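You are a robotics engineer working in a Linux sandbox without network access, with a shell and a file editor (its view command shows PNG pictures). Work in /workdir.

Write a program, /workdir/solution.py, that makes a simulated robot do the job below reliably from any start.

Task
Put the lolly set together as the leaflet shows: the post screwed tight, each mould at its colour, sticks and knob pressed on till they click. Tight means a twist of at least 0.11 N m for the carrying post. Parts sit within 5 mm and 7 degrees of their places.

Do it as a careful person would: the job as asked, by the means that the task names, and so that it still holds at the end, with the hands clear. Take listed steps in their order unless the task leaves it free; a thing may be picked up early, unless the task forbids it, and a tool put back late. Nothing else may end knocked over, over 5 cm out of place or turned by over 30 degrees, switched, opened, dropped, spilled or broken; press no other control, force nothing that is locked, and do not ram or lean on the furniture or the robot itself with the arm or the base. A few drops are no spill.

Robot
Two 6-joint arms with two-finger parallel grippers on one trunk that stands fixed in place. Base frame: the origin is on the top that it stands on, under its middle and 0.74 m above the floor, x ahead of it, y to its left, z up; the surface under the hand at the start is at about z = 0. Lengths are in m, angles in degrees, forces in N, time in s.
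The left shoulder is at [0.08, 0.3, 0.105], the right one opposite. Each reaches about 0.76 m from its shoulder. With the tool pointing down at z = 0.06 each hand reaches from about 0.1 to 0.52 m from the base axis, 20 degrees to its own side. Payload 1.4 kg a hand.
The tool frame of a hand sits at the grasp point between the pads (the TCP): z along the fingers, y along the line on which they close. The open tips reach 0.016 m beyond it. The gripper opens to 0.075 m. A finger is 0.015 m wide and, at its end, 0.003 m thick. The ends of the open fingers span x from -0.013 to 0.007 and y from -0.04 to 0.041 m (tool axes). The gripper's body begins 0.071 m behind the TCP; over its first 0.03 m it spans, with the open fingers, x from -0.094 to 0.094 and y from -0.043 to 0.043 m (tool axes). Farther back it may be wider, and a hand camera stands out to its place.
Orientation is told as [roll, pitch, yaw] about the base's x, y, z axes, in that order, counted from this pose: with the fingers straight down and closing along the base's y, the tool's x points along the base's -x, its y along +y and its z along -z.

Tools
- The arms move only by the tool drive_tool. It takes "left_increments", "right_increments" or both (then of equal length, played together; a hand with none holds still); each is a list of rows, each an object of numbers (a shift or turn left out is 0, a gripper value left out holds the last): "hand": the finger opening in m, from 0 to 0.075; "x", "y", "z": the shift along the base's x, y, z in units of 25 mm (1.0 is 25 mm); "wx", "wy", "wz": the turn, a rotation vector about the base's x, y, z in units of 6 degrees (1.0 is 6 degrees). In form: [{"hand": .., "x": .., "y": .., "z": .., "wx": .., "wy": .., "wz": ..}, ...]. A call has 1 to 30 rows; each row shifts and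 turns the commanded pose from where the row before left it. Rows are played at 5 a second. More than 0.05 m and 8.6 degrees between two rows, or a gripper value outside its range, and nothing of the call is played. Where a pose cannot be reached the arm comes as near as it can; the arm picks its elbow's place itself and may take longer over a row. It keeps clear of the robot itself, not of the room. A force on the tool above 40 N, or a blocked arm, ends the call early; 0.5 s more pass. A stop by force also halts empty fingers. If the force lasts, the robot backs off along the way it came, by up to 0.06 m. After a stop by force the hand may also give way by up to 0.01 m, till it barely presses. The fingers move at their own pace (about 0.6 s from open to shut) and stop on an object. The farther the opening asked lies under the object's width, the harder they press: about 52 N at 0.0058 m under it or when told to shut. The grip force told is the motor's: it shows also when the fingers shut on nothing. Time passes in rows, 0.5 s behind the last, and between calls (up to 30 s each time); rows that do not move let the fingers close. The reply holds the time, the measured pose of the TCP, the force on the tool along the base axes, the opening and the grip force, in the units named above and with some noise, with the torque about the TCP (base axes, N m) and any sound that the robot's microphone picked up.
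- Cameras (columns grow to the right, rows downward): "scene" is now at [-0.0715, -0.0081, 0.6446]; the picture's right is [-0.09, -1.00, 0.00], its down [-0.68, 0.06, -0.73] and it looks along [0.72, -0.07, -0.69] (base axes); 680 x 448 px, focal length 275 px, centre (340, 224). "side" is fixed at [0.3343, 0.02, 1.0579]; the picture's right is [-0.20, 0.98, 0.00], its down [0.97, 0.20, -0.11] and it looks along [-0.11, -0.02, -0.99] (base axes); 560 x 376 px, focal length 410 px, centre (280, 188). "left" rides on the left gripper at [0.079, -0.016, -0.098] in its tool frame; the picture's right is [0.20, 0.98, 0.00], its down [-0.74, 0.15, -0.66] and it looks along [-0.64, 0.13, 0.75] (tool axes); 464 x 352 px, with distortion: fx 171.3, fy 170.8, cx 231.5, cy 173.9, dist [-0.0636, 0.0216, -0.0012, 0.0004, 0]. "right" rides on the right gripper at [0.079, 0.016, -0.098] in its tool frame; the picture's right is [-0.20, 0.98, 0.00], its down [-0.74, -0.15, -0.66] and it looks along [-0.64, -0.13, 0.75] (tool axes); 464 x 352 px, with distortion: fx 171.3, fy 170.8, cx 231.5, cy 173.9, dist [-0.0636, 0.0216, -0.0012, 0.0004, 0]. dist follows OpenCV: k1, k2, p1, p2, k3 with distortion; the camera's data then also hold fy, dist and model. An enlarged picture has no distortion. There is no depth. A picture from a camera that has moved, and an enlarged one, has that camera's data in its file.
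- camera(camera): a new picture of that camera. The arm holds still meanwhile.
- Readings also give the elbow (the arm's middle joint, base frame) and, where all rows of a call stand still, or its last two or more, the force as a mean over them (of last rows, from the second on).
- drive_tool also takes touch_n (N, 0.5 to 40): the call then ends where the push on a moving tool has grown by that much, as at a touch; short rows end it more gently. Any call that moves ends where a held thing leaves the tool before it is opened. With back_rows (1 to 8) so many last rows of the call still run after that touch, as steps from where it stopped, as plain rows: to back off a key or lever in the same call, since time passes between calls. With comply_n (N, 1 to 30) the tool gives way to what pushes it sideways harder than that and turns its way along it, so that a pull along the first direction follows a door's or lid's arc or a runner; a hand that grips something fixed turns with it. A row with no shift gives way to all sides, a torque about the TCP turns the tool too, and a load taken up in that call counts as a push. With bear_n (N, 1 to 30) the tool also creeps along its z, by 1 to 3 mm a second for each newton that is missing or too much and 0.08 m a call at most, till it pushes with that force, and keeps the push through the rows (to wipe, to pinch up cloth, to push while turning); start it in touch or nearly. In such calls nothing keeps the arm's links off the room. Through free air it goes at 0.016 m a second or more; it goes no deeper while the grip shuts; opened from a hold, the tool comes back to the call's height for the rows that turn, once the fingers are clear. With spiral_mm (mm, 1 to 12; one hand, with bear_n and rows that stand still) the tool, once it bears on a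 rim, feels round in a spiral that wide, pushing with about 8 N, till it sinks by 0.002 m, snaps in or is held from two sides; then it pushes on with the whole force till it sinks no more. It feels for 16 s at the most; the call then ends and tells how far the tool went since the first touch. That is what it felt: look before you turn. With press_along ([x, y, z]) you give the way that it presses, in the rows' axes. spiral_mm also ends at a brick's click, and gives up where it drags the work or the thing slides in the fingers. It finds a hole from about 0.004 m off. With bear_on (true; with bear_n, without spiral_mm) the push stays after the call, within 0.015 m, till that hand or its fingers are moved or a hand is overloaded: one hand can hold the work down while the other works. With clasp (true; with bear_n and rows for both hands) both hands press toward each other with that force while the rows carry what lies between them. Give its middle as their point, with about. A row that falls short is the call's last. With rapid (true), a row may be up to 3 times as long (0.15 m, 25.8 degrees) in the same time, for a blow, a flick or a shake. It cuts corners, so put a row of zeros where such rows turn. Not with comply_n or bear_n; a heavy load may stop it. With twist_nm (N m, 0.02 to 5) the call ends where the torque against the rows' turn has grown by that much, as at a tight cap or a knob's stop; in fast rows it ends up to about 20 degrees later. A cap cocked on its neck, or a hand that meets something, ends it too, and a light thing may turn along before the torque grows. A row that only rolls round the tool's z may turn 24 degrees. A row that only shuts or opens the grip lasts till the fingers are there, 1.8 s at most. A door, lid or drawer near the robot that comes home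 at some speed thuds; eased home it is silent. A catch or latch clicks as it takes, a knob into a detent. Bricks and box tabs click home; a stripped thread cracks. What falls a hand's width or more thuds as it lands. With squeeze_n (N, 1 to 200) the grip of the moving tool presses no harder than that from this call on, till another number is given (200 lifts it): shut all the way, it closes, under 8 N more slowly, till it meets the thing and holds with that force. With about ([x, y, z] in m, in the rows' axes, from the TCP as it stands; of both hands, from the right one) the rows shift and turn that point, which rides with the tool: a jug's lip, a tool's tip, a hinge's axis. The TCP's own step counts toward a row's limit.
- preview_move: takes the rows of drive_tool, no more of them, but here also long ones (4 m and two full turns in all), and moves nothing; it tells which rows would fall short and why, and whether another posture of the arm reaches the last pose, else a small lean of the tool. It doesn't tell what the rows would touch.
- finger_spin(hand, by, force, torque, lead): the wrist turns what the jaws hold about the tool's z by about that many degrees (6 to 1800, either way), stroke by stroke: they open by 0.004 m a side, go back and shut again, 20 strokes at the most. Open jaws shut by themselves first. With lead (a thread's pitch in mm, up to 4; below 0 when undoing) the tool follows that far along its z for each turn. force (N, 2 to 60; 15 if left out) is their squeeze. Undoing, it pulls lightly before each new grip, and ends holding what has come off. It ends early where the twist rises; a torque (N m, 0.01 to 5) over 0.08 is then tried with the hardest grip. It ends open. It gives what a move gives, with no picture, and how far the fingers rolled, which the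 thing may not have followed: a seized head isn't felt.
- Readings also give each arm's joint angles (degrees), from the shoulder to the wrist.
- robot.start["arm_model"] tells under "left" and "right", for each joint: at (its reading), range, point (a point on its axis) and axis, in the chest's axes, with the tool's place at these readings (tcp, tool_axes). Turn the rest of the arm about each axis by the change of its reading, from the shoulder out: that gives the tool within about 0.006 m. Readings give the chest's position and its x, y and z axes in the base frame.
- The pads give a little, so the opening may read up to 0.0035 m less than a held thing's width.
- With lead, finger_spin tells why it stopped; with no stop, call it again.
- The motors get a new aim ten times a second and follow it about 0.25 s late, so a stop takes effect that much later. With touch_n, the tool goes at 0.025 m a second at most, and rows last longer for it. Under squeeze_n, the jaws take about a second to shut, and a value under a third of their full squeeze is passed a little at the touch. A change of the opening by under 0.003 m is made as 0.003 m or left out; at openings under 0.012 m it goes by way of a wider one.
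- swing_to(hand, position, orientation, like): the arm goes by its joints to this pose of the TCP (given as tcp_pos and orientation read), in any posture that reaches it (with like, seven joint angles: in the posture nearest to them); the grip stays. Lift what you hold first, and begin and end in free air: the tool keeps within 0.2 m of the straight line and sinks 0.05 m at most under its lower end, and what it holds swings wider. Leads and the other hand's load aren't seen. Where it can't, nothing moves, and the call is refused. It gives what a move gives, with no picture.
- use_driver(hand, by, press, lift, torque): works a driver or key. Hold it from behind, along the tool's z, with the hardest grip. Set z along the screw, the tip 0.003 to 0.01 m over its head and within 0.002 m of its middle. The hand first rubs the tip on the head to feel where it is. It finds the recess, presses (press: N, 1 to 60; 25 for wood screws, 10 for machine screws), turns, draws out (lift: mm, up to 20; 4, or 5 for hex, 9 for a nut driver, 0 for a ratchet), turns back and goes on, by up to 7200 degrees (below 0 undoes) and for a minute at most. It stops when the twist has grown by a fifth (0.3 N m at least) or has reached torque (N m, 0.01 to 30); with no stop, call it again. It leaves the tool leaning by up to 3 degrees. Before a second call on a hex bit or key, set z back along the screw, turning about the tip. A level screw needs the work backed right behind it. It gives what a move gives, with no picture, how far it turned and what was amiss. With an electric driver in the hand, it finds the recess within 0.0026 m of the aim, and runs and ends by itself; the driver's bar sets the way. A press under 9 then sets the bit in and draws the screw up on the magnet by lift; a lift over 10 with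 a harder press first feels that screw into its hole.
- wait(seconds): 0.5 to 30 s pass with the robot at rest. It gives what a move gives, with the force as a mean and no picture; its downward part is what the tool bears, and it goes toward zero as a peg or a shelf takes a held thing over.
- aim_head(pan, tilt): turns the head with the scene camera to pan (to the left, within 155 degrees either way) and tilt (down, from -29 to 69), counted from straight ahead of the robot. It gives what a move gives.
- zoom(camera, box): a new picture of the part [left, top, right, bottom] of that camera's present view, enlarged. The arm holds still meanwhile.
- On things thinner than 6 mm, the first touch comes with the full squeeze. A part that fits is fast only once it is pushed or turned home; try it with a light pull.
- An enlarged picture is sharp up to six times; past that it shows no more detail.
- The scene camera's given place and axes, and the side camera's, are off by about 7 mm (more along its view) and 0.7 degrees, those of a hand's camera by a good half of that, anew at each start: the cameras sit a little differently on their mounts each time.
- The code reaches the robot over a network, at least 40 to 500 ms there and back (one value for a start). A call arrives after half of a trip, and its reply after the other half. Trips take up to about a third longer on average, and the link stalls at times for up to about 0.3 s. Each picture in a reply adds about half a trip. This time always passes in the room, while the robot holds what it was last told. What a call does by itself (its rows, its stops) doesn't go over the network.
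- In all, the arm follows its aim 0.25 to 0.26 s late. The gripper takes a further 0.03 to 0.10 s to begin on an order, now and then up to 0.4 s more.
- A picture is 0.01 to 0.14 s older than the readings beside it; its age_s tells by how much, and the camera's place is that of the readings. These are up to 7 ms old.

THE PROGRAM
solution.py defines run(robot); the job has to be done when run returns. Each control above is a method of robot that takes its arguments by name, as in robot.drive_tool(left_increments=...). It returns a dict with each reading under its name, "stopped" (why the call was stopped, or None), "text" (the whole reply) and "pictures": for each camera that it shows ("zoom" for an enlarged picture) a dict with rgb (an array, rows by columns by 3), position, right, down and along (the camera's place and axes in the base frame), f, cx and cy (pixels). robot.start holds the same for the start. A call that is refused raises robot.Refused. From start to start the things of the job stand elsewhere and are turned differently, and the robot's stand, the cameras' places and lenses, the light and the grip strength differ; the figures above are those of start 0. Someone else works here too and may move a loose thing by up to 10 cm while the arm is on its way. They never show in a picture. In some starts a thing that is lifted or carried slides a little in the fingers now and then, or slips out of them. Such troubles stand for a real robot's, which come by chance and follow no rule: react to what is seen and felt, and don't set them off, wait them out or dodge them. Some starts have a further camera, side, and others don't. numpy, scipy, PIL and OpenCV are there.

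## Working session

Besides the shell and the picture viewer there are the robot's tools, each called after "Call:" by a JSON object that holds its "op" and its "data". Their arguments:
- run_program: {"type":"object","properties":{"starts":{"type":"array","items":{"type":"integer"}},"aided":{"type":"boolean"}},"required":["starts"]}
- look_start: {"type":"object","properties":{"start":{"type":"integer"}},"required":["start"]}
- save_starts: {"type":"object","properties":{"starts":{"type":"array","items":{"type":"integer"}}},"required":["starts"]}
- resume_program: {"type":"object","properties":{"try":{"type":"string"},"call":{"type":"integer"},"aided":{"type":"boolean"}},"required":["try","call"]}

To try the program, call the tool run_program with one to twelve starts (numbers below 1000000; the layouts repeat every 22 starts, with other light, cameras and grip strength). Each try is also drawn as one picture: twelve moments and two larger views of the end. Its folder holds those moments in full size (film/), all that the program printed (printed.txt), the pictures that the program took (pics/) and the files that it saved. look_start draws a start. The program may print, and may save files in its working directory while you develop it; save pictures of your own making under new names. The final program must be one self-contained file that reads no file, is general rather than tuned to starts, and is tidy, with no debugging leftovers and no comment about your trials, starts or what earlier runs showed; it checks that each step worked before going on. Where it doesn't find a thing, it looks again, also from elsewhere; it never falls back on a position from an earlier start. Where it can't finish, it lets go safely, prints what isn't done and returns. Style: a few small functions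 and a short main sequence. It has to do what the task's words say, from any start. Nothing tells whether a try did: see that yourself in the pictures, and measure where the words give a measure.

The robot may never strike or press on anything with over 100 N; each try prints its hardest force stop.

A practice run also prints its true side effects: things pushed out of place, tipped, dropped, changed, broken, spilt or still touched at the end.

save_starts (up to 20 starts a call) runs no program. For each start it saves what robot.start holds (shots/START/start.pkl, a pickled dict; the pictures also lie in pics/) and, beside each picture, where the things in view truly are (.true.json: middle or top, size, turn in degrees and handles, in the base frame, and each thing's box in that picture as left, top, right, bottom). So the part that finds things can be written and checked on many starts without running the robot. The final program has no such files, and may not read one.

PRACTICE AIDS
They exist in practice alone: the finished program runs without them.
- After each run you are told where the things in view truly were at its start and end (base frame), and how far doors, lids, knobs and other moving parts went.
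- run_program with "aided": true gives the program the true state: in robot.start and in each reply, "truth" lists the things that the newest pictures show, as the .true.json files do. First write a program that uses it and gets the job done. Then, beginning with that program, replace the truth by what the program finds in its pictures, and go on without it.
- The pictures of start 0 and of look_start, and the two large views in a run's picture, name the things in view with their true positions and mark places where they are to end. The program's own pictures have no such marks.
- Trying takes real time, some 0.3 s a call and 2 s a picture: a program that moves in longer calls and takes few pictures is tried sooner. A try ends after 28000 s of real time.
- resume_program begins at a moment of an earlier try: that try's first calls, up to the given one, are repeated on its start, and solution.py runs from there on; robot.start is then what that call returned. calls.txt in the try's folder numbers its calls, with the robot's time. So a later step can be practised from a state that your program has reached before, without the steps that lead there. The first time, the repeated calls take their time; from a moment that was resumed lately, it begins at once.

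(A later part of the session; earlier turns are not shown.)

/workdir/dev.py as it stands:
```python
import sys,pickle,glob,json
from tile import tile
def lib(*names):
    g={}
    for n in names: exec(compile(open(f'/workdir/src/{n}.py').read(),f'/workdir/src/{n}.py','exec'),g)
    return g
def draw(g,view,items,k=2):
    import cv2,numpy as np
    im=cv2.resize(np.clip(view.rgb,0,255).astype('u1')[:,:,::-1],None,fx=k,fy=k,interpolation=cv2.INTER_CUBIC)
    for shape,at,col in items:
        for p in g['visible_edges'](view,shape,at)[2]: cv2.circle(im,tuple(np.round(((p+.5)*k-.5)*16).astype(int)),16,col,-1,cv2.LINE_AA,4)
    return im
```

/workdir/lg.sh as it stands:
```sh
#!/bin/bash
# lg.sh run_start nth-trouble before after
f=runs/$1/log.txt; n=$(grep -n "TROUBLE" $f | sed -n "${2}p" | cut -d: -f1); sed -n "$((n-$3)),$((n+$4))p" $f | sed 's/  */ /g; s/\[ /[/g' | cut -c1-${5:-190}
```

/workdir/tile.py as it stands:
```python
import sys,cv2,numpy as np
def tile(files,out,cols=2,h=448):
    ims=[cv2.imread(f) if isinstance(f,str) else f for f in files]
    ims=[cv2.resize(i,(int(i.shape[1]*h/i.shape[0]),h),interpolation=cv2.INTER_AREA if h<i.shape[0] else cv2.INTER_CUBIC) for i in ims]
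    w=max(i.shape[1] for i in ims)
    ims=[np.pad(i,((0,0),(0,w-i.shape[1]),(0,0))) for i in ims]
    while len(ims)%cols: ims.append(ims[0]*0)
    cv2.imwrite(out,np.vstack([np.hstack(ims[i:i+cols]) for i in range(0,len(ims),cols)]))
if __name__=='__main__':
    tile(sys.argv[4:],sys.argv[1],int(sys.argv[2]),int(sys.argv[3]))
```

View /tmp/a.jpg

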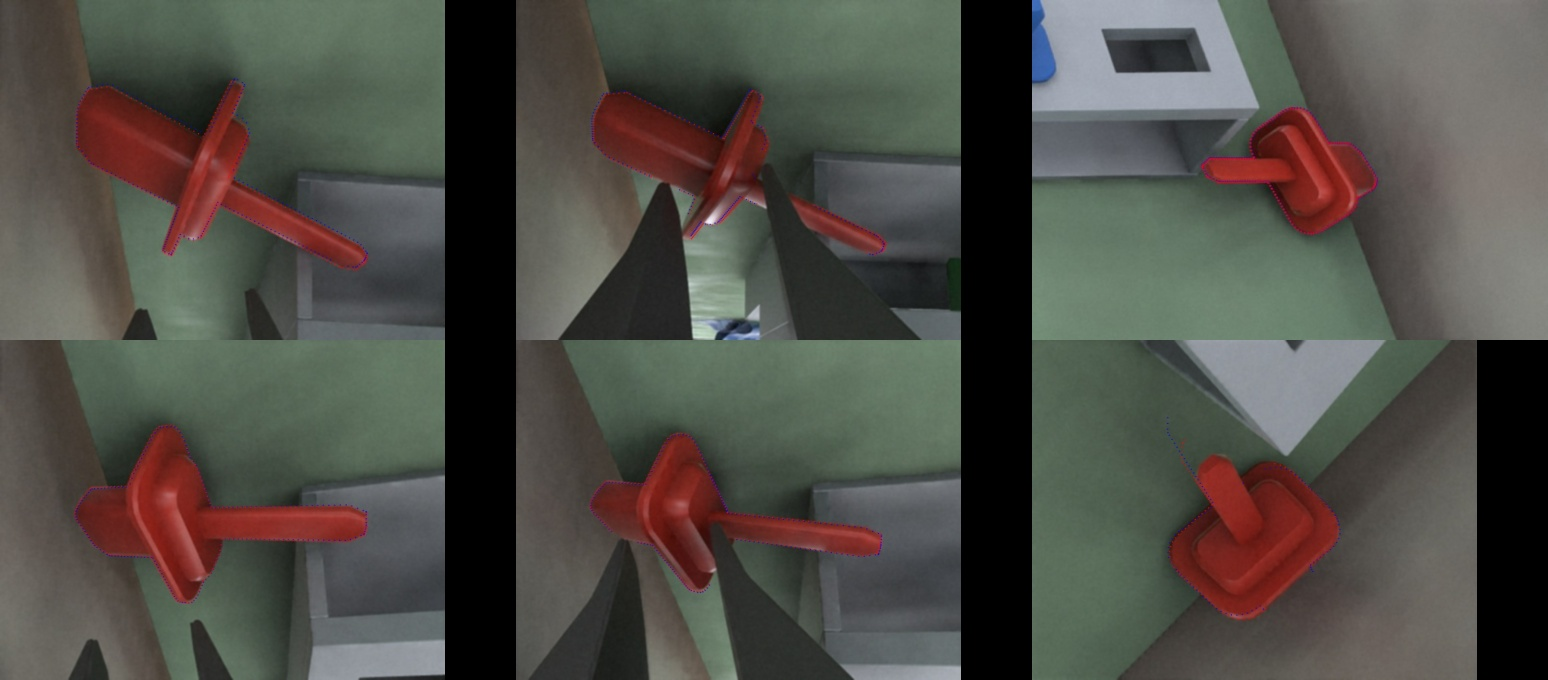

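```bash
cd /workdir/runs; for s in 49 57 58; do echo == $s; grep -n "TAKE  red stick\|TAKE  yellow stick\|< best_detour\|LIFT_OUT\|SET_DOWN\|TROUBLE" 027_start$s/log.txt | grep -A2 -B1 "TAKE.*stick" | sed 's/  */ /g' | cut -c1-170 | head -24; done; cd ..; cat fl.py fl2.py; cat mock.py | head -60
```

```text
== 49
289: 862.7 #415 > LIFT_OUT left:red mould
357:1058.5 #493 > TAKE yellow stick left tilt50 w12 cost2.7
364:1092.6 #506 > LIFT_OUT left:yellow stick
396:1186.6 #542 > TAKE yellow stick right tilt25 w24 cost0.9
410:1265.9 #569 > TAKE yellow stick right tilt25 w24 cost0.9
413:1271.3 #572 TROUBLE in take the yellow stick is not where it was
426:1280.6 #579 > TAKE yellow stick right tilt35 w24 cost2.3
432:1313.7 #591 > LIFT_OUT right:yellow stick
472:1429.3 #637 > LIFT_OUT right:orange stick
506:1520.0 #672 < best_detour [12.2954 (144.0 -47.0 17.1 y30.0 t108.0) right tilt82 w11 cost5.5] 2.0s
507:1520.0 #672 > TAKE red stick right tilt82 w11 cost5.5
513:1552.2 #684 > LIFT_OUT right:red stick
519:1561.2 #689 > SET_DOWN right:red stick
--
540:1609.1 #708 < best_detour [9.5474 (148.1 -120.0 17.1 y90.0 t108.0) right tilt90 w11 cost2.5] 2.6s
541:1609.1 #708 > TAKE red stick right tilt90 w11 cost2.5
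547:1645.0 #720 > LIFT_OUT right:red stick
553:1653.9 #725 > SET_DOWN right:red stick
555:1653.9 #725 < best_detour [6.8540 (131.9 -120.0 17.1 y-90.0 t108.0) right tilt90 w11 cost0.1] 2.0s
573:1687.6 #740 > TAKE red stick right tilt75 w24 cost7.4
579:1712.1 #750 > LIFT_OUT right:red stick
653:1924.6 #834 > LIFT_OUT right:purple mould
== 57
310:1046.0 #439 > LIFT_OUT left:red mould
376:1251.9 #510 > TAKE yellow stick right tilt20 w24 cost2.0
383:1288.4 #523 > LIFT_OUT right:yellow stick
420:1410.5 #564 > LIFT_OUT right:orange stick
455:1495.6 #595 < best_detour [13.0232 (131.9 -120.0 17.1 y-90.0 t108.0) right tilt82 w11 cost5.1] 2.5s
456:1495.6 #595 > TAKE red stick right tilt82 w11 cost5.1
462:1529.6 #606 > LIFT_OUT right:red stick
468:1539.4 #611 > SET_DOWN right:red stick
470:1539.4 #611 < best_detour [8.0272 (131.9 -120.0 17.1 y-90.0 t108.0) right tilt79 w11 cost0.2] 1.1s
488:1591.7 #629 > TAKE red stick right tilt85 w24 cost8.7
494:1635.6 #642 > LIFT_OUT right:red stick
532:1758.0 #683 > LIFT_OUT left:purple mould
== 58
394:1115.5 #525 < best_detour [15.4403 (144.0 -87.0 17.1 y30.0 t108.0) left tilt110 w24 cost8.3] 1.5s
395:1115.5 #525 > TAKE yellow stick left tilt110 w24 cost8.3
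402:1164.6 #544 > LIFT_OUT left:yellow stick
408:1173.5 #549 > SET_DOWN left:yellow stick
--
430:1223.9 #569 < best_detour [10.7812 (144.0 -87.0 17.1 y30.0 t108.0) right tilt70 w11 cost3.7] 1.4s
431:1223.9 #569 > TAKE yellow stick right tilt70 w11 cost3.7
438:1271.4 #582 > LIFT_OUT right:yellow stick
444:1280.2 #587 > SET_DOWN right:yellow stick
446:1280.2 #587 < best_detour [7.4517 (144.0 -87.0 17.1 y30.0 t108.0) right tilt70 w11 cost0.3] 1.1s
464:1318.0 #604 > TAKE yellow stick right tilt85 w24 cost7.9
470:1348.7 #615 > LIFT_OUT right:yellow stick
509:1446.3 #656 > LIFT_OUT right:orange stick
539:1532.2 #690 > TAKE red stick right tilt20 w24 cost1.2
545:1554.2 #700 > LIFT_OUT right:red stick
602:1705.8 #761 > LIFT_OUT left:purple mould
from mock import *
s=int(sys.argv[1]);cell=Cell(types.SimpleNamespace(start=load(s)));cell.things=things_of(s)
name=next(n for n,t in cell.things.items() if 'stick' in n and tilt_of(t)>30)
print([ '%.0f'%(np.linalg.norm(g.tools[0][:2,3])*1000) for g in KINDS['stick'].grips if g.cost==9])
t=time.time()
for o in options(cell,name,cell.things[name],cell.things):
    tool=cell.things[name]@o.hold;q=o.arm.solve(tool);print(o.arm.side,'w%.0f'%(o.grip.width*1000),'cost %.1f'%o.cost,'tilt %.0f'%tilt_of(tool@DOWN),q.round(),'gap %.1f'%(1000*cell.room(o.arm,name).clearance(q,both_openings(o.arm.side,round(o.grip.width,4)),.03)))
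print(time.time()-t)
from mock import *
np.set_printoptions(precision=0,suppress=True,linewidth=200)
def feats(arm,q,op=.03):
    fr=link_frames(arm.base,q);pts=apply(fr[-1],hand_points(arm.side,op))
    loc=apply(inv(arm.base),pts)*1000;r=np.hypot(loc[:,0],loc[:,1])
    cyl=np.where(loc[:,2]>145,np.hypot(np.maximum(r-55,0),loc[:,2]-145),r-55).min()
    plate=np.linalg.norm(np.maximum(np.abs(loc-(0,0,3))-(36,100,3),0),axis=1).min()
    up=apply(inv(fr[0]),pts)*1000;ud=np.linalg.norm(np.c_[up[:,:2],up[:,2]-np.clip(up[:,2],0,264)],axis=1).min()
    return np.array([cyl,plate,ud])
if __name__=='__main__':
  wide=list(grips_across(STICK,2,1.5,90,53,50));print(len(wide))
  for s in map(int,sys.argv[1:]):
    cell=Cell(types.SimpleNamespace(start=load(s)));cell.things=things_of(s);arm=cell.arms[1]
    name=next(n for n,t in cell.things.items() if 'stick' in n and tilt_of(t)>30);at=cell.things[name];kind=kind_of(name);room=cell.room(arm,name);R=[]
    turned = [UP * t for t in (-12, 12, -24, 24)];leaning = [UP * t + at[:3, 0] * lean for t in (-12, 0, 12) for lean in (-28, -18, 18, 28)]
    for grip in kind.grips+wide:
        for k,skew in enumerate([None]+turned+leaning):
            b=best_hold(room,kind,grip,at,skew)
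            if b:
                tool=at@b[1];q=[arm.solve(raised(tool,h)) for h in (0,.02,.04)];f=np.min([feats(arm,x) for x in q],0)
                R.append(((f-(10,25,45)).min(),'w%.0f'%(grip.width*1000),k,'cost %.1f'%b[0],'tilt%.0f'%tilt_of(tool@DOWN),q[0],f))
    print('L',s,len(R),P(at),'rack',P(cell.things['tall rack']))
    for r in sorted(R,key=lambda r:-r[0])[:7]: print('  ',*r[1:])
"""Kinematic stand-in for the robot: exercises planning and skills offline (no pictures)."""
from dev import *
from lay import truth,load
import numpy as np,cv2,time,sys,types,copy,traceback
g=lib('kin','fit','things','arm','room','grips','cell','survey','calibrate','plan','skills','main');globals().update(g)
src=open('src/devkit.py').read();exec(src[src.index('def true_name'):src.index('def note_truth')])
def P(t): return '(%.0f %.0f y%.0f t%.0f)'%(*t[:2,3]*1000,yaw_of(t),tilt_of(t))
EDGE=[-.414,-.438,-.438,-.442,-.444,-.498,-.458,-.442,-.448,-.438,-.432,-.496,-.444,-.488,-.442,-.44,-.456,-.436,-.448,-.42,-.45,-.42]
def things_of(s):
    T=_things_of(s)
    if s%22==11: T["red stick"]=true_pose(dict(name="red lolly stick",centre=[.15,-.42,.02],yaw=-111,tilt=108))
    return T
def _things_of(s):
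    T={}
    for k in (s,s+22):
        try: T.update({true_name(n):true_pose(t) for n,t in truth(k).items() if true_name(n) in SHAPES})
        except FileNotFoundError: pass
    if 'low rack' not in T:
        L=[n for n in T if 'mould' in n and T[n][2,3]>.003];T['low rack']=rack_guesses({n:T[n] for n in L},'low rack')[0]
    T['counter']=shift(y=EDGE[s%22])
    return T
class Fake:
    Refused=KeyError
    def __init__(s,st): s.start=load(st);s.r={k:v for k,v in s.start.items() if k!='pictures'};s.t=0;s.want=0;s.turned=0;s.n=0
    def drive_tool(s,**kw):
        side=list(kw)[0].split('_')[0];rows=kw[side+'_increments'];arm=next(a for a in s.cell.arms if a.side==side);s.t+=.2*len(rows)+.8;s.n+=1
        assert 0<len(rows)<=30
        r=dict(s.r,stopped=None);t=forward(arm.base,arm.aim);r[side+'_tcp_pos']=t[:3,3];r[side+'_orientation']=Rotation.from_matrix(t[:3,:3]@DOWN[:3,:3].T).as_euler('xyz',degrees=True)
        if 'hand' in rows[0]: r[side+'_width']=rows[0]['hand'] or s.want
        if arm.holds=='post' and arm.push>5: s.turned-=sum(x.get('wz',0) for x in rows)*6
        r[side+'_moment']=[0,0,.05+.3*(s.turned>1050)];s.r=dict(r)
        if arm.push==7 and most_push(arm.tool())>=kind_of(arm.holds).push: r['heard']='snap'
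        return r
def sim(s):
    robot=Fake(s);out=[];t0=time.time();T=things_of(s)
    def survey(cell):
        robot.cell=cell
        for a in cell.arms: g['park'](cell,a);a.calibrated=True
        if not cell.things: cell.things=dict(T)
        cell.doubts={}
    def Cell2(r): c=Cell(r);robot.cell=c;return c
    def take2(cell,name,o):
        robot.want=o.grip.width;out.append('%s:%s%.0f'%(name[0]+name.split()[-1][0],o.arm.side[0],tilt_of(o.hold@DOWN)));take(cell,name,o)
    def carry2(cell,goal): out.append('|'+P(goal));carry_stand(cell,goal)
    def down2(cell,arm): n=arm.holds;set_down(cell,arm);out.append('via'+P(cell.things[n]))
    def note(*a):
        tb=sys.exc_info()[2];out.append('\n   '+' '.join(map(str,a))+(' @'+'>'.join('%s:%d'%(f.name,f.lineno) for f in traceback.extract_tb(tb)[1:] if 'src' in f.filename) if tb else ''))
        if sum('Looking' in o for o in out)>3: raise RuntimeError
    head=types.SimpleNamespace(look=lambda *a:None)
    g.update(survey=survey,Cell=Cell2,take=take2,carry_stand=carry2,set_down=down2,Head=lambda r:head,sight=lambda *a:None,glimpse=lambda *a:True,sight_held=lambda *a:True,still_there=lambda *a:True,follow_stand=lambda *a:True,print=note,
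             ORDER=[n for n in ORDER if n in T],STEPS=[[n for n in st if n in T] for st in STEPS])
    try: g['run'](robot)
    except Exception: out.append(traceback.format_exc()[-300:])
    print(s,'cpu %.0fs sim %.0fs calls %d'%(time.time()-t0,robot.t,robot.n),' '.join(out),flush=True)
if __name__=='__main__':
    for s in map(int,sys.argv[1:]): sim(s)
```

```bash
cd /workdir; echo 49-1; ./lg.sh 027_start49 1 22 14 175; echo 49-2; ./lg.sh 027_start49 2 10 14 175
```

```text
49-1
1176.1 #537 < press_home False 45.7s
1176.1 #537 > LET_GO left:yellow stick
1183.6 #540 slid l z190 [-0.2 0.8 -2.3 | 0.2 0.1 0.1] F[0.3 0. -0.9] M[-0.05 0. 0. ] dq[-0.03 0.04 -0.47 0.24 0.11 0.05] w28.1 push 0
1186.6 #542 fit hand1 yellow stick pic 73 share 0.78 n 111/143 moved [2.5 0.3 -0.8 | 6.1 1.6 2.6] vs truth [-14.8 6.2 0.5 | -3.6 10.6 -179.0]
1186.6 #542 > FASTEN yellow stick
1186.6 #542 > TAKE yellow stick right tilt25 w24 cost0.9
1188.8 #543 route l 1 0.0s [12. -35. 100. 48. 0. 0.]
1193.6 #544 route r 3 0.1s [48. 16. 72. 66. 9. 28.]
1203.8 #549 fit hand1 yellow stick pic 74 share 0.82 n 102/124 moved [0.0 -0.5 -0.2 | 2.1 1.9 0.3] vs truth [-14.7 5.7 0.4 | -6.6 13.8 -178.5]
1206.5 #550 slid r z191 [-0.1 0.3 0.4 | 0.0 -0.1 -0.2] F[-0.4 -0.2 -0.7] M[0.04 -0.04 0.04] dq[-0.08 0.02 0.07 -0.04 -0.13 -0.2 ] w39.8 push 0
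1211.3 #551 slid r z124 [0.1 0.7 3.3 | 0.2 -0.3 -0.0] F[1.6 1.7 1.2] M[0.01 -0.02 0.06] dq[-0.11 0.19 0.42 -0.25 -0.16 -0.06] w39.8 push 0
1211.3 #552 fit hand1 yellow stick pic 75 share 0.71 n 87/123 moved [0.2 0.4 0.1 | 0.1 -0.0 -0.3] vs truth [-14.5 6.1 0.5 | -6.5 14.0 -178.8]
1218.6 #555 > PRESS_HOME right:yellow stick (316.5 -0.9 118.6 y-167.9 t154.4)
1255.6 #563 < press_home False 61.9s
1255.6 #563 > LET_GO right:yellow stick
1263.1 #566 slid r z191 [-2.0 -1.9 0.4 | -0.2 0.1 -0.2] F[-1.5 -0.8 -0.4] M[0. 0.02 -0.03] dq[-0.06 0.37 -0.31 -0.33 -0.15 -0.2 ] w39.3 push 0
1265.9 #568 fit hand1 yellow stick pic 76 share 0.83 n 102/123 moved [1.4 -1.6 -0.2 | -0.3 -1.4 -1.0] vs truth [-15.3 5.8 0.1 | -5.0 14.1 -179.2]
1265.9 #569 fit hand1 stand pic 77 share 0.96 n 346/361 moved [0.6 -1.2 0.1 | -0.0 -0.0 -0.3] vs truth [-14.5 5.8 0.1 | -0.0 -0.0 0.0]
1265.9 #569 > FASTEN yellow stick
1265.9 #569 > TAKE yellow stick right tilt25 w24 cost0.9
1265.9 #569 route r 1 0.0s [51. 20. 65. 73. 17. 32.]
1271.3 #572 fit hand5 yellow stick pic 78 share 0.30 n 36/122 moved [0.9 2.6 -0.4 | 0.7 -0.9 0.7] vs truth [-12.8 4.5 -0.4 | -1.4 -1.2 178.7]
1271.3 #572 TROUBLE in take the yellow stick is not where it was
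1271.3 #572 > GET_BEARINGS 
1271.3 #572 > FREE_HAND left:None
1271.3 #572 > FREE_HAND right:None
1276.0 #574 slid r z217 [0.2 -0.4 1.5 | -0.0 -0.2 -0.0] F[-0.1 -0.3 0.5] M[-0.03 0. 0.02] dq[-0.02 -0. 0.33 -0.21 -0.2 0.01] w39.3 push 0
1276.0 #574 route r 1 0.0s [-12. -35. 100. 48. 0. 0.]
1280.6 #576 fit hand1 stand pic 79 share 1.00 n 425/426 moved [-0.1 -0.2 -0.1 | 0.1 -0.0 0.1] vs truth [-14.6 5.5 0.1 | 0.1 -0.0 0.1]
1280.6 #578 fit still=True blue mould pic 80 share 0.51 n 85/166 moved [0.7 0.8 0.0 | 0.2 0.0 0.2] vs truth [-13.8 6.1 -0.1 | -0.0 0.1 -179.4]
1280.6 #578 fit still=True green mould pic 81 share 0.58 n 95/165 moved [0.4 1.0 -0.0 | 0.1 0.0 -0.3] vs truth [-14.3 6.5 -0.1 | -0.1 -0.0 -179.9]
1280.6 #579 fit locate 2.0s yellow stick pic 82 share 0.83 n 101/122 moved [-3.3 1.7 2.0 | 9.3 3.0 3.9] vs truth [-13.2 5.3 -2.5 | 5.2 -14.4 179.3]
1280.6 #579 seated 5 fast 5 errors
1280.6 #579 > FETCH yellow stick
1280.6 #579 > BEST_STATION [yellow stick orange stick red stick]
1280.6 #579 > TAKE yellow stick right tilt35 w24 cost2.3
1280.6 #579 route r 3 0.1s [49. 6. 86. 52. 13. 31.]
49-2
2328.8 #1000 route r 1 0.1s [15. -11. 105. 65. 7. 10.]
2335.7 #1003 fit hand1 purple stick pic 149 share 1.00 n 121/121 moved [-0.8 0.5 0.1 | -0.1 0.5 -1.5] vs truth [-14.6 4.9 -0.4 | 0.1 0.6 0.0]
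2338.2 #1004 slid r z161 [-1.0 -0.9 -0.2 | -0.1 0.1 0.0] F[-2.1 -0.5 -0.4] M[-0.02 -0.02 0. ] dq[0.11 0.16 -0.16 -0.09 0. 0.12] w39.3 push 0
2343.2 #1005 slid r z89 [0.6 -0.7 1.2 | -0.1 -0.1 -0.3] F[-0.7 -0.1 0.6] M[-0.02 0.02 0.02] dq[0.12 -0. 0.25 -0.19 -0.14 -0.14] w39.3 push 0
2343.2 #1006 fit hand1 purple stick pic 150 share 0.95 n 111/117 moved [-0.2 0.2 0.4 | 0.0 -0.1 0.2] vs truth [-14.8 5.1 0.0 | 0.1 0.5 0.3]
2350.5 #1009 > LIFT_OUT right:purple stick
2355.6 #1010 slid r z162 [-1.7 -0.6 -1.7 | -0.1 0.4 -0.0] F[0.4 -0.2 0.9] M[0.04 0. 0. ] dq[0.01 0.06 -0.37 -0.1 -0.02 -0.02] w22.4 push 0
2358.4 #1012 fit hand1 purple stick pic 151 share 0.93 n 138/149 moved [0.4 -0.6 0.1 | -0.3 -0.0 -0.3] vs truth [-13.9 4.8 0.6 | -0.3 0.6 0.1]
2358.4 #1012 > DELIVER right:purple stick
2358.4 #1013 fit hand2 stand pic 152 share 0.23 n 68/295 moved [0.2 -0.7 0.0 | -0.0 -0.0 0.1] vs truth [-10.1 11.4 0.0 | -0.0 -0.0 4.8]
2358.4 #1013 TROUBLE in deliver the stand has moved
2358.4 #1013 > GET_BEARINGS 
2358.4 #1013 > FREE_HAND left:None
2358.4 #1013 > FREE_HAND right:purple stick
2365.2 #1015 slid r z235 [0.4 -0.4 -0.3 | 0.0 -0.3 0.0] F[-2.3 -1.5 -2.5] M[0.05 -0.05 0.04] dq[0.08 0.27 -0.37 0.41 -0.03 0.1 ] w22.4 push 0
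2365.2 #1015 route r 1 0.0s [-12. -35. 100. 48. 0. 0.]
2367.9 #1017 fit hand2 stand pic 153 share 0.25 n 75/301 moved [0.2 -0.7 -0.0 | -0.0 -0.0 0.1] vs truth [-10.1 11.4 0.0 | -0.0 -0.0 4.8]
2367.9 #1019 fit locate 9.8s stand pic 154 share 1.00 n 308/309 moved [-0.2 -0.2 -0.0 | 0.1 0.0 0.0] vs truth [-15.1 6.1 -0.0 | 0.0 0.0 0.4]
2367.9 #1020 fit still=True yellow mould pic 155 share 0.63 n 33/52 moved [0.5 0.8 0.0 | 0.2 -0.1 0.2] vs truth [-14.0 6.0 0.0 | 0.1 0.3 -179.5]
2367.9 #1020 fit still=True orange mould pic 156 share 0.29 n 7/24 moved [0.0 0.6 -0.0 | -0.0 0.0 0.0] vs truth [-14.5 6.2 -0.0 | -0.0 -0.1 -179.6]
2367.9 #1020 fit still=True yellow stick pic 157 share 0.63 n 79/125 moved [0.5 1.0 -0.1 | -0.1 0.5 0.4] vs truth [-13.9 6.2 -0.6 | -0.7 -0.1 -179.3]
2367.9 #1020 fit still=True green mould pic 158 share 0.50 n 73/147 moved [-0.1 0.1 -0.1 | 0.4 0.0 -0.1] vs truth [-14.8 6.0 -0.1 | 0.4 0.0 0.3]
2367.9 #1021 seated 11 fast 11 errors
2367.9 #1022 fit hand1 purple stick pic 159 share 0.89 n 132/148 moved [1.3 0.2 -0.3 | 0.1 -0.0 0.1] vs truth [-12.4 4.6 1.3 | 4.4 -0.4 0.4]
2367.9 #1022 > DELIVER right:purple stick
```

```bash
cd /workdir; ./lg.sh 027_start49 1 52 -22 175; echo ...; ./lg.sh 027_start49 2 36 -10 175; cd runs/027_start49;  python ../../tile.py /tmp/a.jpg 3 300 d071* d072* d073* d074* d078* d082*
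```

```text
1082.7 #502 slid l z161 [-0.7 0.4 -0.5 | 0.2 0.1 -0.0] F[-1.9 2.1 -1.6] M[-0.01 0.01 -0.01] dq[0.04 -0.05 0.1 -0.27 -0.03 0.05] w27.6 push 0
1087.7 #503 slid l z89 [-0.9 -1.7 1.8 | -0.2 -0.1 -0.1] F[-1.7 5. -1.1] M[-0.04 -0.03 0. ] dq[0.17 -0.08 0.43 -0.14 0.06 -0.02] w27.6 push 0
1087.7 #504 fit hand1 yellow stick pic 68 share 0.95 n 135/142 moved [-1.1 -0.3 -0.0 | -0.2 -0.0 0.1] vs truth [-14.8 4.9 -0.2 | 0.1 0.2 0.2]
1092.6 #506 > LIFT_OUT left:yellow stick
1097.6 #507 slid l z161 [-1.7 1.2 -3.8 | 0.5 0.4 -0.1] F[-1.4 3.5 -3. ] M[0. -0.03 -0.01] dq[0.08 0.06 -0.65 0.05 -0.09 0.12] w11.2 push 0
1100.4 #509 fit hand1 yellow stick pic 69 share 0.90 n 166/184 moved [-1.1 1.0 0.1 | -0.4 0.3 -0.1] vs truth [-13.4 4.6 0.3 | -0.0 0.8 -0.9]
1100.4 #509 > DELIVER left:yellow stick
1100.4 #510 fit hand1 stand pic 70 share 1.00 n 105/105 moved [-0.4 0.0 -0.0 | 0.0 -0.0 0.0] vs truth [-15.1 6.0 0.1 | 0.0 -0.0 0.3]
1100.4 #510 > INSERT left:yellow stick
1100.4 #510 route l 2 0.0s [-39. 3. 97. 40. 28. 26.]
1108.4 #514 fit hand1 yellow stick pic 71 share 0.87 n 160/183 moved [0.1 0.7 0.0 | -0.5 -0.2 0.1] vs truth [-15.4 5.1 0.3 | -0.3 0.8 179.3]
1108.4 #515 fit hand1 yellow mould pic 72 share 0.94 n 103/110 moved [0.4 -0.4 0.0 | 0.2 0.0 0.1] vs truth [-15.2 5.4 0.0 | -0.0 0.3 -179.6]
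1108.4 #515 > LOWER left:yellow stick (316.8 -0.7 94.0 y103.4 t0.2) 0.0560 0.0450
1111.0 #516 slid l z190 [-0.5 1.2 -0.4 | 0.1 0.0 -0.0] F[-1.9 1.6 -0.7] M[0.01 0.04 -0.04] dq[-0.09 0.19 -0.24 -0.07 -0.06 -0.15] w11.2 push 0
1113.5 #517 slid l z181 [0.9 0.3 1.4 | -0.1 -0.2 0.1] F[0.3 -0.9 -0.1] M[0.02 -0.02 0.01] dq[-0.11 0.04 0.18 -0.05 0.02 -0.03] w10.9 push 0
1124.8 #521 > SINK left:yellow stick (317.7 -1.5 118.4 y103.2 t131.1) 0
1127.6 #522 slid l z174 [0.8 0.4 0.4 | 0.1 -0.0 0.0] F[1. -0.1 -0.4] M[0.01 0.05 -0.01] dq[-0.09 -0.11 0.25 -0.22 0.03 -0.12] w10.9 push 0
1130.4 #523 slid l z167 [0.4 -0.3 2.8 | 0.0 -0.3 0.1] F[0.9 -0.3 0.7] M[-0.03 -0.03 0.01] dq[0.11 0.06 0.53 -0.38 0.31 0.07] w10.9 push 0
1133.1 #524 slid l z163 [0.9 0.2 2.8 | 0.1 -0.3 0.1] F[-0.6 -0.5 0.5] M[0.02 0.02 0.04] dq[0.01 0.08 0.51 -0.4 0.28 -0.08] w10.9 push 0
1135.7 #525 slid l z159 [1.0 -1.0 2.7 | -0.2 -0.5 0.1] F[-0.8 -0.3 -1.4] M[-0.03 0.02 0.06] dq[0.09 0.12 0.27 0.14 0.23 0.05] w10.9 push 0
1138.3 #526 slid l z154 [0.9 -0.0 3.0 | -0.2 -0.3 0.1] F[0.1 0.5 0.6] M[-0.03 0.01 0. ] dq[-0.07 0.12 0.4 -0.22 0.03 -0.02] w10.9 push 0
1140.9 #527 slid l z150 [0.6 0.1 3.7 | -0.1 -0.3 0.0] F[-0.2 -0.8 0.4] M[0.02 0.01 -0.02] dq[-0.04 0.22 0.46 -0.36 0.07 -0.06] w10.9 push 0
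1143.3 #528 slid l z147 [1.2 -0.3 5.5 | -0.3 -0.4 0.1] F[-0.1 0.2 2.3] M[0.05 0.04 0.02] dq[-0.06 0.27 0.69 -0.41 0.06 0.02] w10.9 push 0
1143.3 #528 > SINK left:yellow stick (317.7 -1.5 118.4 y103.2 t131.1) 2.5000
1145.6 #529 slid l z146 [1.4 0.0 4.7 | -0.3 -0.5 0.2] F[-1.4 1.1 2.4] M[-0.02 -0.07 -0.02] dq[-0.09 1.03 1.13 1.55 -0.6 0.05] w10.9 push 2
1148.0 #530 slid l z143 [0.3 -0.3 3.5 | -0.3 -0.3 0.1] F[1.7 0. 3.3] M[0. 0.04 -0.04] dq[0.03 1.03 0.91 1.66 -0.6 0.16] w10.9 push 2
1150.5 #531 slid l z140 [0.1 -0.5 4.4 | -0.3 -0.3 -0.0] F[-0.4 -0.3 3.1] M[0.04 0.07 0.01] dq[0.02 1.01 1.16 1.34 -0.76 0.04] w10.9 push 2
1152.9 #532 slid l z137 [-0.0 -0.5 6.7 | -0.5 -0.3 0.1] F[1.1 -0.1 4.6] M[0.11 0.08 0. ] dq[-0. 1.21 1.36 1.16 -0.82 0.25] w10.9 push 2
1152.9 #532 < lower (317.7 -1.5 118.4 y103.2 t131.1) 62.0s
1152.9 #532 > PRESS_HOME left:yellow stick (317.7 -1.5 118.4 y103.2 t131.1)
1176.1 #537 < press_home False 45.7s
...
2240.7 #970 > LET_GO left:green mould
2247.5 #973 slid l z134 [0.8 -0.0 -2.4 | 0.2 0.1 -0.1] F[-0.3 0.3 -1.3] M[-0.02 0. 0.01] dq[-0.06 -0.3 -0.1 0.18 0.01 -0.18] w61.6 push 0
2250.3 #975 fit hand1 green mould pic 144 share 0.97 n 149/153 moved [-3.1 -1.7 -0.1 | -0.7 -0.3 0.3] vs truth [-14.4 3.9 -0.3 | -0.8 -0.4 -0.0]
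2250.3 #975 > FETCH purple stick
2250.3 #975 > BEST_STATION [purple stick blue stick green stick]
2250.3 #975 < best_station (383.5 -59.4 0.0 y-71.1 t0.0) 8.4s
2250.3 #975 > CARRY_STAND (383.5 -59.4 0.0 y-71.1 t0.0)
2250.3 #975 > LONGEST_STROKE [(243.5 -69.4 0.0 y-161.1 t0.0) (233.5 -69.4 0.0 y-161.1 t0.0) (223.5 -69.4 0.0 y-161.1 t0.0)]
2250.3 #975 < longest_stroke [right tilt40 w34 cost0.0 [(243.5 -69.4 0.0 y-161.1 t0.0) (233.5 -69.4 0.0 y-161.1 t0.0) (223.5 -69.4 0.0 y-161.1 t0.0)]] 0.1s
2250.3 #975 > TAKE knob right tilt40 w34 cost0.0
2250.3 #975 route l 1 0.0s [12. -35. 100. 48. 0. 0.]
2264.5 #976 route r 2 0.1s [63. -4. 89. 75. 38. 57.]
2274.4 #981 fit hand1 knob pic 145 share 0.92 n 82/89 moved [-0.4 -0.6 -0.2 | 0.1 -0.1 -2.2] vs truth [-12.9 5.1 -0.8 | 0.0 -0.1 45.7]
2277.1 #982 slid r z220 [0.4 -1.0 -0.1 | -0.1 -0.1 0.0] F[0. -0.5 -1.8] M[-0.01 -0.02 0. ] dq[0.11 0.19 -0.24 0.15 -0.05 0.2 ] w50.4 push 0
2280.5 #983 slid r z185 [0.6 -0.9 -0.9 | -0.3 0.0 -0.1] F[-1. -0.9 -1. ] M[0.03 0.02 0.04] dq[0.13 -0.1 -0.09 -0.03 -0.09 0.09] w50.4 push 0
2280.5 #984 fit hand1 knob pic 146 share 0.94 n 100/106 moved [-0.6 0.5 0.4 | 0.0 0.0 -0.3] vs truth [-13.4 5.6 -0.4 | 0.0 -0.1 45.4]
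2290.6 #988 > CARRY_ALONG right:knob (2.3 -1.2 185.5 y-25.2 t140.0) [(243.5 -69.4 0.0 y-161.1 t0.0) (233.5 -69.4 0.0 y-161.1 t0.0) (223.5 -69.4 0.0 y-161.1 t0.0)]
2294.4 #989 slid r z201 [-3.9 -3.0 -7.5 | -1.0 1.2 0.0] F[-0.4 -1.8 -7.1] M[0.01 -0.01 0.02] dq[-0.13 -0.5 -1.88 -0.99 1.68 -0.31] w32.2 push -2
2313.9 #992 slid r z201 [-7.4 -5.5 -5.7 | -1.4 2.1 -1.0] F[-2.2 0.5 -3.9] M[-0.02 0.05 -0.09] dq[0.01 -0.33 -1.75 -2.4 -1.46 -0.98] w32.2 push -2
2317.2 #993 slid r z185 [-7.1 -3.7 1.6 | -0.3 1.5 -0.5] F[-1.4 0.3 0.1] M[-0.09 -0.09 -0.07] dq[0.13 0.6 -0.13 -1.66 0.22 -0.52] w32.2 push 0
2317.2 #993 < carry_along True 37.3s
2317.2 #993 > LET_GO right:knob
2323.2 #996 slid r z220 [-1.1 -1.8 1.4 | 0.1 0.1 0.1] F[-0.6 -0.1 -0.4] M[-0.02 0. -0.02] dq[0.25 0.28 -0.04 -0.39 0.24 0.27] w50.2 push 0
2326.0 #998 fit hand1 knob pic 147 share 1.00 n 107/107 moved [-4.5 -1.4 -1.8 | 0.0 -1.5 -0.4] vs truth [-15.0 6.5 -0.9 | -0.3 0.2 44.5]
2326.0 #999 fit hand5 stand pic 148 share 0.51 n 44/86 moved [-7.8 -0.6 0.0 | 0.0 0.0 0.8] vs truth [-10.3 12.1 0.0 | 0.0 0.0 4.7]
2326.0 #999 > TAKE purple stick right tilt20 w24 cost1.2
2328.8 #1000 route r 1 0.1s [15. -11. 105. 65. 7. 10.]
```

View /tmp/a.jpg

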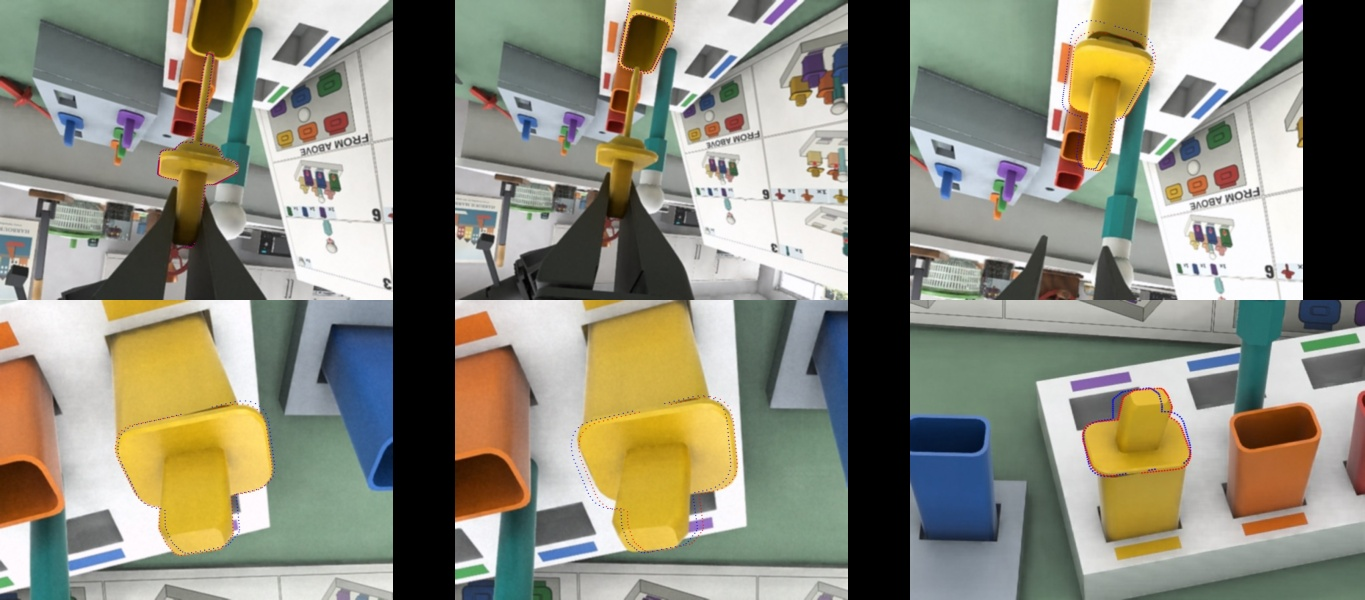

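```bash
cd /workdir; f=runs/027_start49/log.txt; n=$(grep -n "INSERT  right:blue stick\|INSERT  left:blue stick" $f | head -1 | cut -d: -f1); sed -n "$n,$((n+75))p" $f | sed 's/  */ /g; s/\[ /[/g' | cut -c1-165 | grep -v "route"; grep -c snap runs/027_start*/log.txt
```

```text
2498.1 #1068 > INSERT left:blue stick
2512.5 #1074 fit hand14 blue stick pic 168 share 0.75 n 147/196 moved [-0.6 1.4 -0.0 | 0.0 0.0 -0.3] vs truth [-14.3 3.4 1.1 | -0.0 0.0 -0.1]
2512.5 #1075 fit hand1 blue mould pic 169 share 0.91 n 42/46 moved [-0.6 0.3 -0.0 | 0.0 -0.0 -0.0] vs truth [-15.3 5.8 -0.0 | 0.0 -0.0 0.3]
2512.5 #1075 > LOWER left:blue stick (331.7 -76.2 94.0 y-74.7 t0.0) 0.0560 0.0450
2515.8 #1076 slid l z192 [0.9 0.2 -1.0 | -0.0 -0.0 -0.1] F[-0.3 0.4 0.2] M[-0.03 -0.01 -0.04] dq[-0.15 -0.19 -0.04 0.23 -0.21 -0.06] w11.2 push 0
2518.2 #1077 slid l z183 [0.7 0.3 0.4 | -0.1 -0.1 0.1] F[-0.1 -0.1 0.4] M[-0.05 0. 0.03] dq[-0.08 0.02 -0.04 0.17 0.05 0. ] w11.2 push 0
2523.8 #1079 > SINK left:blue stick (329.7 -68.0 120.3 y104.7 t104.9) 0
2526.7 #1080 slid l z176 [1.1 0.5 2.9 | -0.2 -0.2 0.2] F[-0.3 0.8 0.5] M[0.05 0.01 0. ] dq[-0.1 0.22 0.26 -0.2 0.12 -0.01] w11.2 push 0
2529.3 #1081 slid l z172 [1.3 -0.2 2.5 | 0.1 -0.2 0.2] F[0.8 -0.1 0.7] M[-0.02 -0.02 0. ] dq[0. 0.06 0.51 -0.52 0.26 -0.13] w11.2 push 0
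2531.9 #1082 slid l z168 [0.4 -0.9 5.2 | -0.4 -0.5 -0.0] F[0.3 0.2 -0.7] M[0.02 -0.02 0. ] dq[0.06 0.31 0.45 -0.17 0.06 -0.04] w11.2 push 0
2531.9 #1082 > SINK left:blue stick (329.7 -68.0 120.3 y104.7 t104.9) 2.5000
2534.1 #1083 slid l z166 [-2.6 4.6 -12.9 | 2.0 2.0 0.2] F[-1.3 0.9 -0.5] M[-0.03 -0.02 0.06] dq[-0.14 0.53 0.37 0.62 -0.34 -0.15] w11.2 push 2
2538.2 #1084 slid l z146 [-2.7 6.4 -17.8 | 2.7 2.7 0.6] F[1. -1.4 1.2] M[0.03 0. 0. ] dq[-0.19 0.23 0.29 -0.04 -0.03 -0.11] w11.2 push 2
2542.8 #1085 slid l z121 [-0.3 1.5 6.2 | -0.5 -0.6 -0.2] F[-0.8 2.1 4.4] M[0.11 0.02 -0.04] dq[-0.25 1.73 0.6 2.77 -0.89 -0.11] w11.2 push 2
2542.8 #1085 < lower (329.7 -68.0 120.3 y104.7 t104.9) 36.4s
2542.8 #1085 > PRESS_HOME left:blue stick (329.7 -68.0 120.3 y104.7 t104.9)
2556.7 #1088 < press_home False 24.3s
2556.7 #1088 > LET_GO left:blue stick
2559.4 #1090 REPLY drive_tool None {'heard': 'snap'}
2564.2 #1091 slid l z192 [1.0 0.6 -3.2 | 0.2 0.1 0.1] F[-1.4 -1.2 -0.7] M[0.02 0.02 0.02] dq[-0.1 -0.27 -0.29 0.33 0.03 -0.13] w28.1 push 0
2567.1 #1093 fit hand1 blue stick pic 170 share 0.97 n 112/116 moved [-0.9 -1.8 -7.0 | 1.5 0.5 0.1] vs truth [-14.5 5.1 -0.6 | 1.0 0.3 -0.3]
2567.1 #1093 > FASTEN blue stick
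2567.1 #1093 > TAKE blue stick right tilt45 w24 cost1.5
2588.8 #1101 fit hand1 blue stick pic 171 share 0.85 n 111/131 moved [1.0 0.2 0.6 | 1.2 0.9 -0.1] vs truth [-13.5 5.3 -0.1 | 2.2 1.1 -0.4]
2591.2 #1102 slid r z191 [-0.3 0.3 -1.5 | -0.3 0.1 0.2] F[-0.2 -1.4 -1.3] M[0.02 -0.03 -0.01] dq[-0.1 -0.13 -0.13 0.04 -0.04 0.14] w39.3 push 0
2596.2 #1103 slid r z120 [0.4 -0.0 2.2 | 0.1 -0.3 0.2] F[-0.1 0.1 0. ] M[0.03 -0.03 -0.01] dq[0.06 0.27 0.09 0.02 0.08 0.25] w39.3 push 0
2596.2 #1104 fit hand1 blue stick pic 172 share 0.73 n 91/125 moved [0.8 -0.2 0.0 | 0.0 0.1 -0.2] vs truth [-12.7 5.1 -0.1 | 2.3 1.2 -0.6]
2600.7 #1106 > PRESS_HOME right:blue stick (333.6 -78.1 119.0 y-166.9 t135.4)
2623.9 #1111 < press_home False 37.4s
2623.9 #1111 > LET_GO right:blue stick
2631.5 #1114 slid r z191 [-0.8 -0.3 -4.1 | -0.1 0.3 -0.1] F[-1.4 0.1 -1.4] M[-0.02 -0.05 0.01] dq[-0.03 0.02 -0.78 0.43 0.01 -0.2 ] w39.3 push 0
2634.3 #1116 fit hand1 blue stick pic 173 share 0.83 n 110/132 moved [-1.1 0.9 -0.5 | -0.5 0.0 0.3] vs truth [-13.6 6.0 0.5 | 1.7 0.8 -0.0]
2634.3 #1117 fit hand1 stand pic 174 share 0.93 n 65/70 moved [0.2 -0.5 0.4 | 0.0 -0.0 -0.1] vs truth [-14.9 5.6 0.4 | 0.0 -0.0 0.3]
2634.3 #1117 > FASTEN blue stick
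2634.3 #1117 > TAKE blue stick right tilt45 w24 cost1.5
2639.4 #1120 fit hand1 blue stick pic 175 share 0.83 n 110/132 moved [0.8 0.7 -0.0 | 1.3 0.6 0.3] vs truth [-13.7 5.7 0.5 | 1.3 0.6 -0.5]
2641.9 #1121 slid r z191 [0.2 -0.4 0.2 | -0.1 -0.1 -0.4] F[-0.2 -0.4 0.2] M[0. 0. -0.02] dq[-0.07 -0.03 0.06 -0.09 -0.39 -0.26] w39.3 push 0
2646.9 #1122 slid r z120 [0.8 -0.5 3.5 | 0.1 -0.4 -0.2] F[0.9 1.1 0.6] M[-0.03 0.04 -0.03] dq[0.05 0.29 0.35 -0.31 -0.23 -0.04] w39.3 push 0
2646.9 #1123 fit hand1 blue stick pic 176 share 0.82 n 103/125 moved [0.8 0.2 -0.2 | 0.0 0.1 -0.4] vs truth [-12.8 5.9 0.3 | 1.4 0.7 -0.9]
2651.4 #1125 > PRESS_HOME right:blue stick (333.6 -77.9 120.1 y-166.4 t135.2)
2674.6 #1130 < press_home False 37.0s
2674.6 #1130 > LET_GO right:blue stick
2682.3 #1133 slid r z191 [0.2 -0.3 -4.0 | -0.1 0.3 0.2] F[-0.2 0.6 -0.3] M[0. 0. 0.01] dq[0.16 -0.07 -0.73 0.6 0.32 0.25] w39.3 push 0
2685.1 #1135 fit hand1 blue stick pic 177 share 0.83 n 110/133 moved [-1.1 -0.1 -0.6 | -0.3 0.2 0.5] vs truth [-13.0 5.2 0.1 | 0.9 0.6 -0.1]
2685.1 #1136 fit hand1 stand pic 178 share 0.92 n 57/62 moved [0.5 -0.6 -0.0 | -0.0 -0.0 -0.2] vs truth [-14.4 5.0 0.4 | -0.0 -0.0 0.1]
2685.1 #1136 > FETCH green stick
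2685.1 #1136 > BEST_STATION [green stick]
2685.1 #1136 > TAKE green stick right tilt25 w24 cost1.5
2696.1 #1141 fit hand1 green stick pic 179 share 1.00 n 123/123 moved [-1.5 0.6 0.1 | -0.1 0.5 -1.7] vs truth [-14.0 4.9 -0.5 | 0.1 0.6 -0.1]
2698.6 #1142 slid r z161 [-0.5 0.2 -0.4 | -0.2 0.1 0.0] F[-0.5 0. -1.6] M[0. 0.01 0.02] dq[-0.17 -0. -0.07 -0.06 -0.22 -0.08] w39.3 push 0
2703.6 #1143 slid r z89 [0.2 0.4 1.2 | -0.1 -0.2 0.0] F[0. -0.1 0.7] M[-0.02 0.02 -0.01] dq[-0.13 0.14 0.15 -0.13 -0.08 -0.06] w39.3 push 0
2703.6 #1144 fit hand1 green stick pic 180 share 0.76 n 92/121 moved [0.3 1.0 0.6 | -0.0 0.0 0.1] vs truth [-13.8 5.9 0.0 | 0.1 0.6 -0.0]
2708.1 #1146 > LIFT_OUT right:green stick
2713.1 #1147 slid r z161 [-1.0 -1.1 -0.7 | 0.3 0.2 -0.1] F[-1.5 0.7 -2.1] M[0. -0.09 -0.01] dq[0.47 0.04 -0.15 -0.11 0.4 0.26] w22.1 push 0
2715.9 #1149 fit hand1 green stick pic 181 share 0.86 n 133/155 moved [-0.1 -0.7 0.3 | -0.2 -0.5 -0.1] vs truth [-13.3 5.4 0.1 | -0.1 0.2 -0.2]
2715.9 #1149 > DELIVER right:green stick
2715.9 #1150 fit hand1 stand pic 182 share 0.99 n 300/304 moved [-0.9 0.5 -0.1 | 0.1 0.1 0.3] vs truth [-15.3 5.5 0.3 | 0.1 0.0 0.4]
2715.9 #1150 > INSERT right:green stick
2727.5 #1156 fit hand1 green stick pic 183 share 0.81 n 135/167 moved [-0.2 0.0 -0.4 | 0.1 0.6 0.1] vs truth [-14.1 6.4 -0.4 | -0.2 0.8 -0.2]
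2727.5 #1157 fit hand1 green mould pic 184 share 0.44 n 64/145 moved [-2.0 0.3 -0.0 | 0.4 -0.4 0.0] vs truth [-17.0 6.7 -0.0 | 0.4 -0.4 0.4]
2727.5 #1157 TROUBLE in insert the green mould is not where it was
2727.5 #1157 > GET_BEARINGS 
2727.5 #1157 > FREE_HAND left:None
2727.5 #1157 > FREE_HAND right:green stick
2732.5 #1159 slid r z214 [0.4 -1.0 1.5 | 0.4 -0.2 -0.1] F[-1.4 -1.9 -1.5] M[0.05 -0.01 0. ] dq[0.18 0.45 -0.35 0.32 0.11 0.08] w22.1 push 0
2741.3 #1163 fit hand1 stand pic 185 share 0.99 n 299/303 moved [0.2 -0.1 -0.0 | 0.0 0.0 -0.0] vs truth [-15.1 5.5 -0.0 | 0.0 0.0 0.4]
2741.3 #1164 fit still=True yellow mould pic 186 share 0.63 n 33/52 moved [0.6 0.7 0.0 | 0.3 -0.1 0.2] vs truth [-13.9 6.3 0.0 | 0.1 0.4 -179.4]
2741.3 #1164 fit still=True orange mould pic 187 share 0.25 n 6/24 moved [0.0 0.6 -0.0 | -0.0 0.0 0.0] vs truth [-14.5 5.7 -0.0 | -0.0 -0.1 -179.6]
2741.3 #1164 fit still=True yellow stick pic 188 share 0.62 n 78/125 moved [0.5 0.8 -0.0 | -0.1 0.5 0.1] vs truth [-14.0 5.5 -0.5 | -0.8 -0.2 -179.6]
runs/027_start28/log.txt:7
runs/027_start37/log.txt:7
runs/027_start39/log.txt:7
runs/027_start41/log.txt:7
runs/027_start42/log.txt:7
runs/027_start43/log.txt:7
runs/027_start47/log.txt:3
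runs/027_start49/log.txt:7
runs/027_start51/log.txt:0
runs/027_start55/log.txt:3
runs/027_start57/log.txt:7
runs/027_start58/log.txt:7
```

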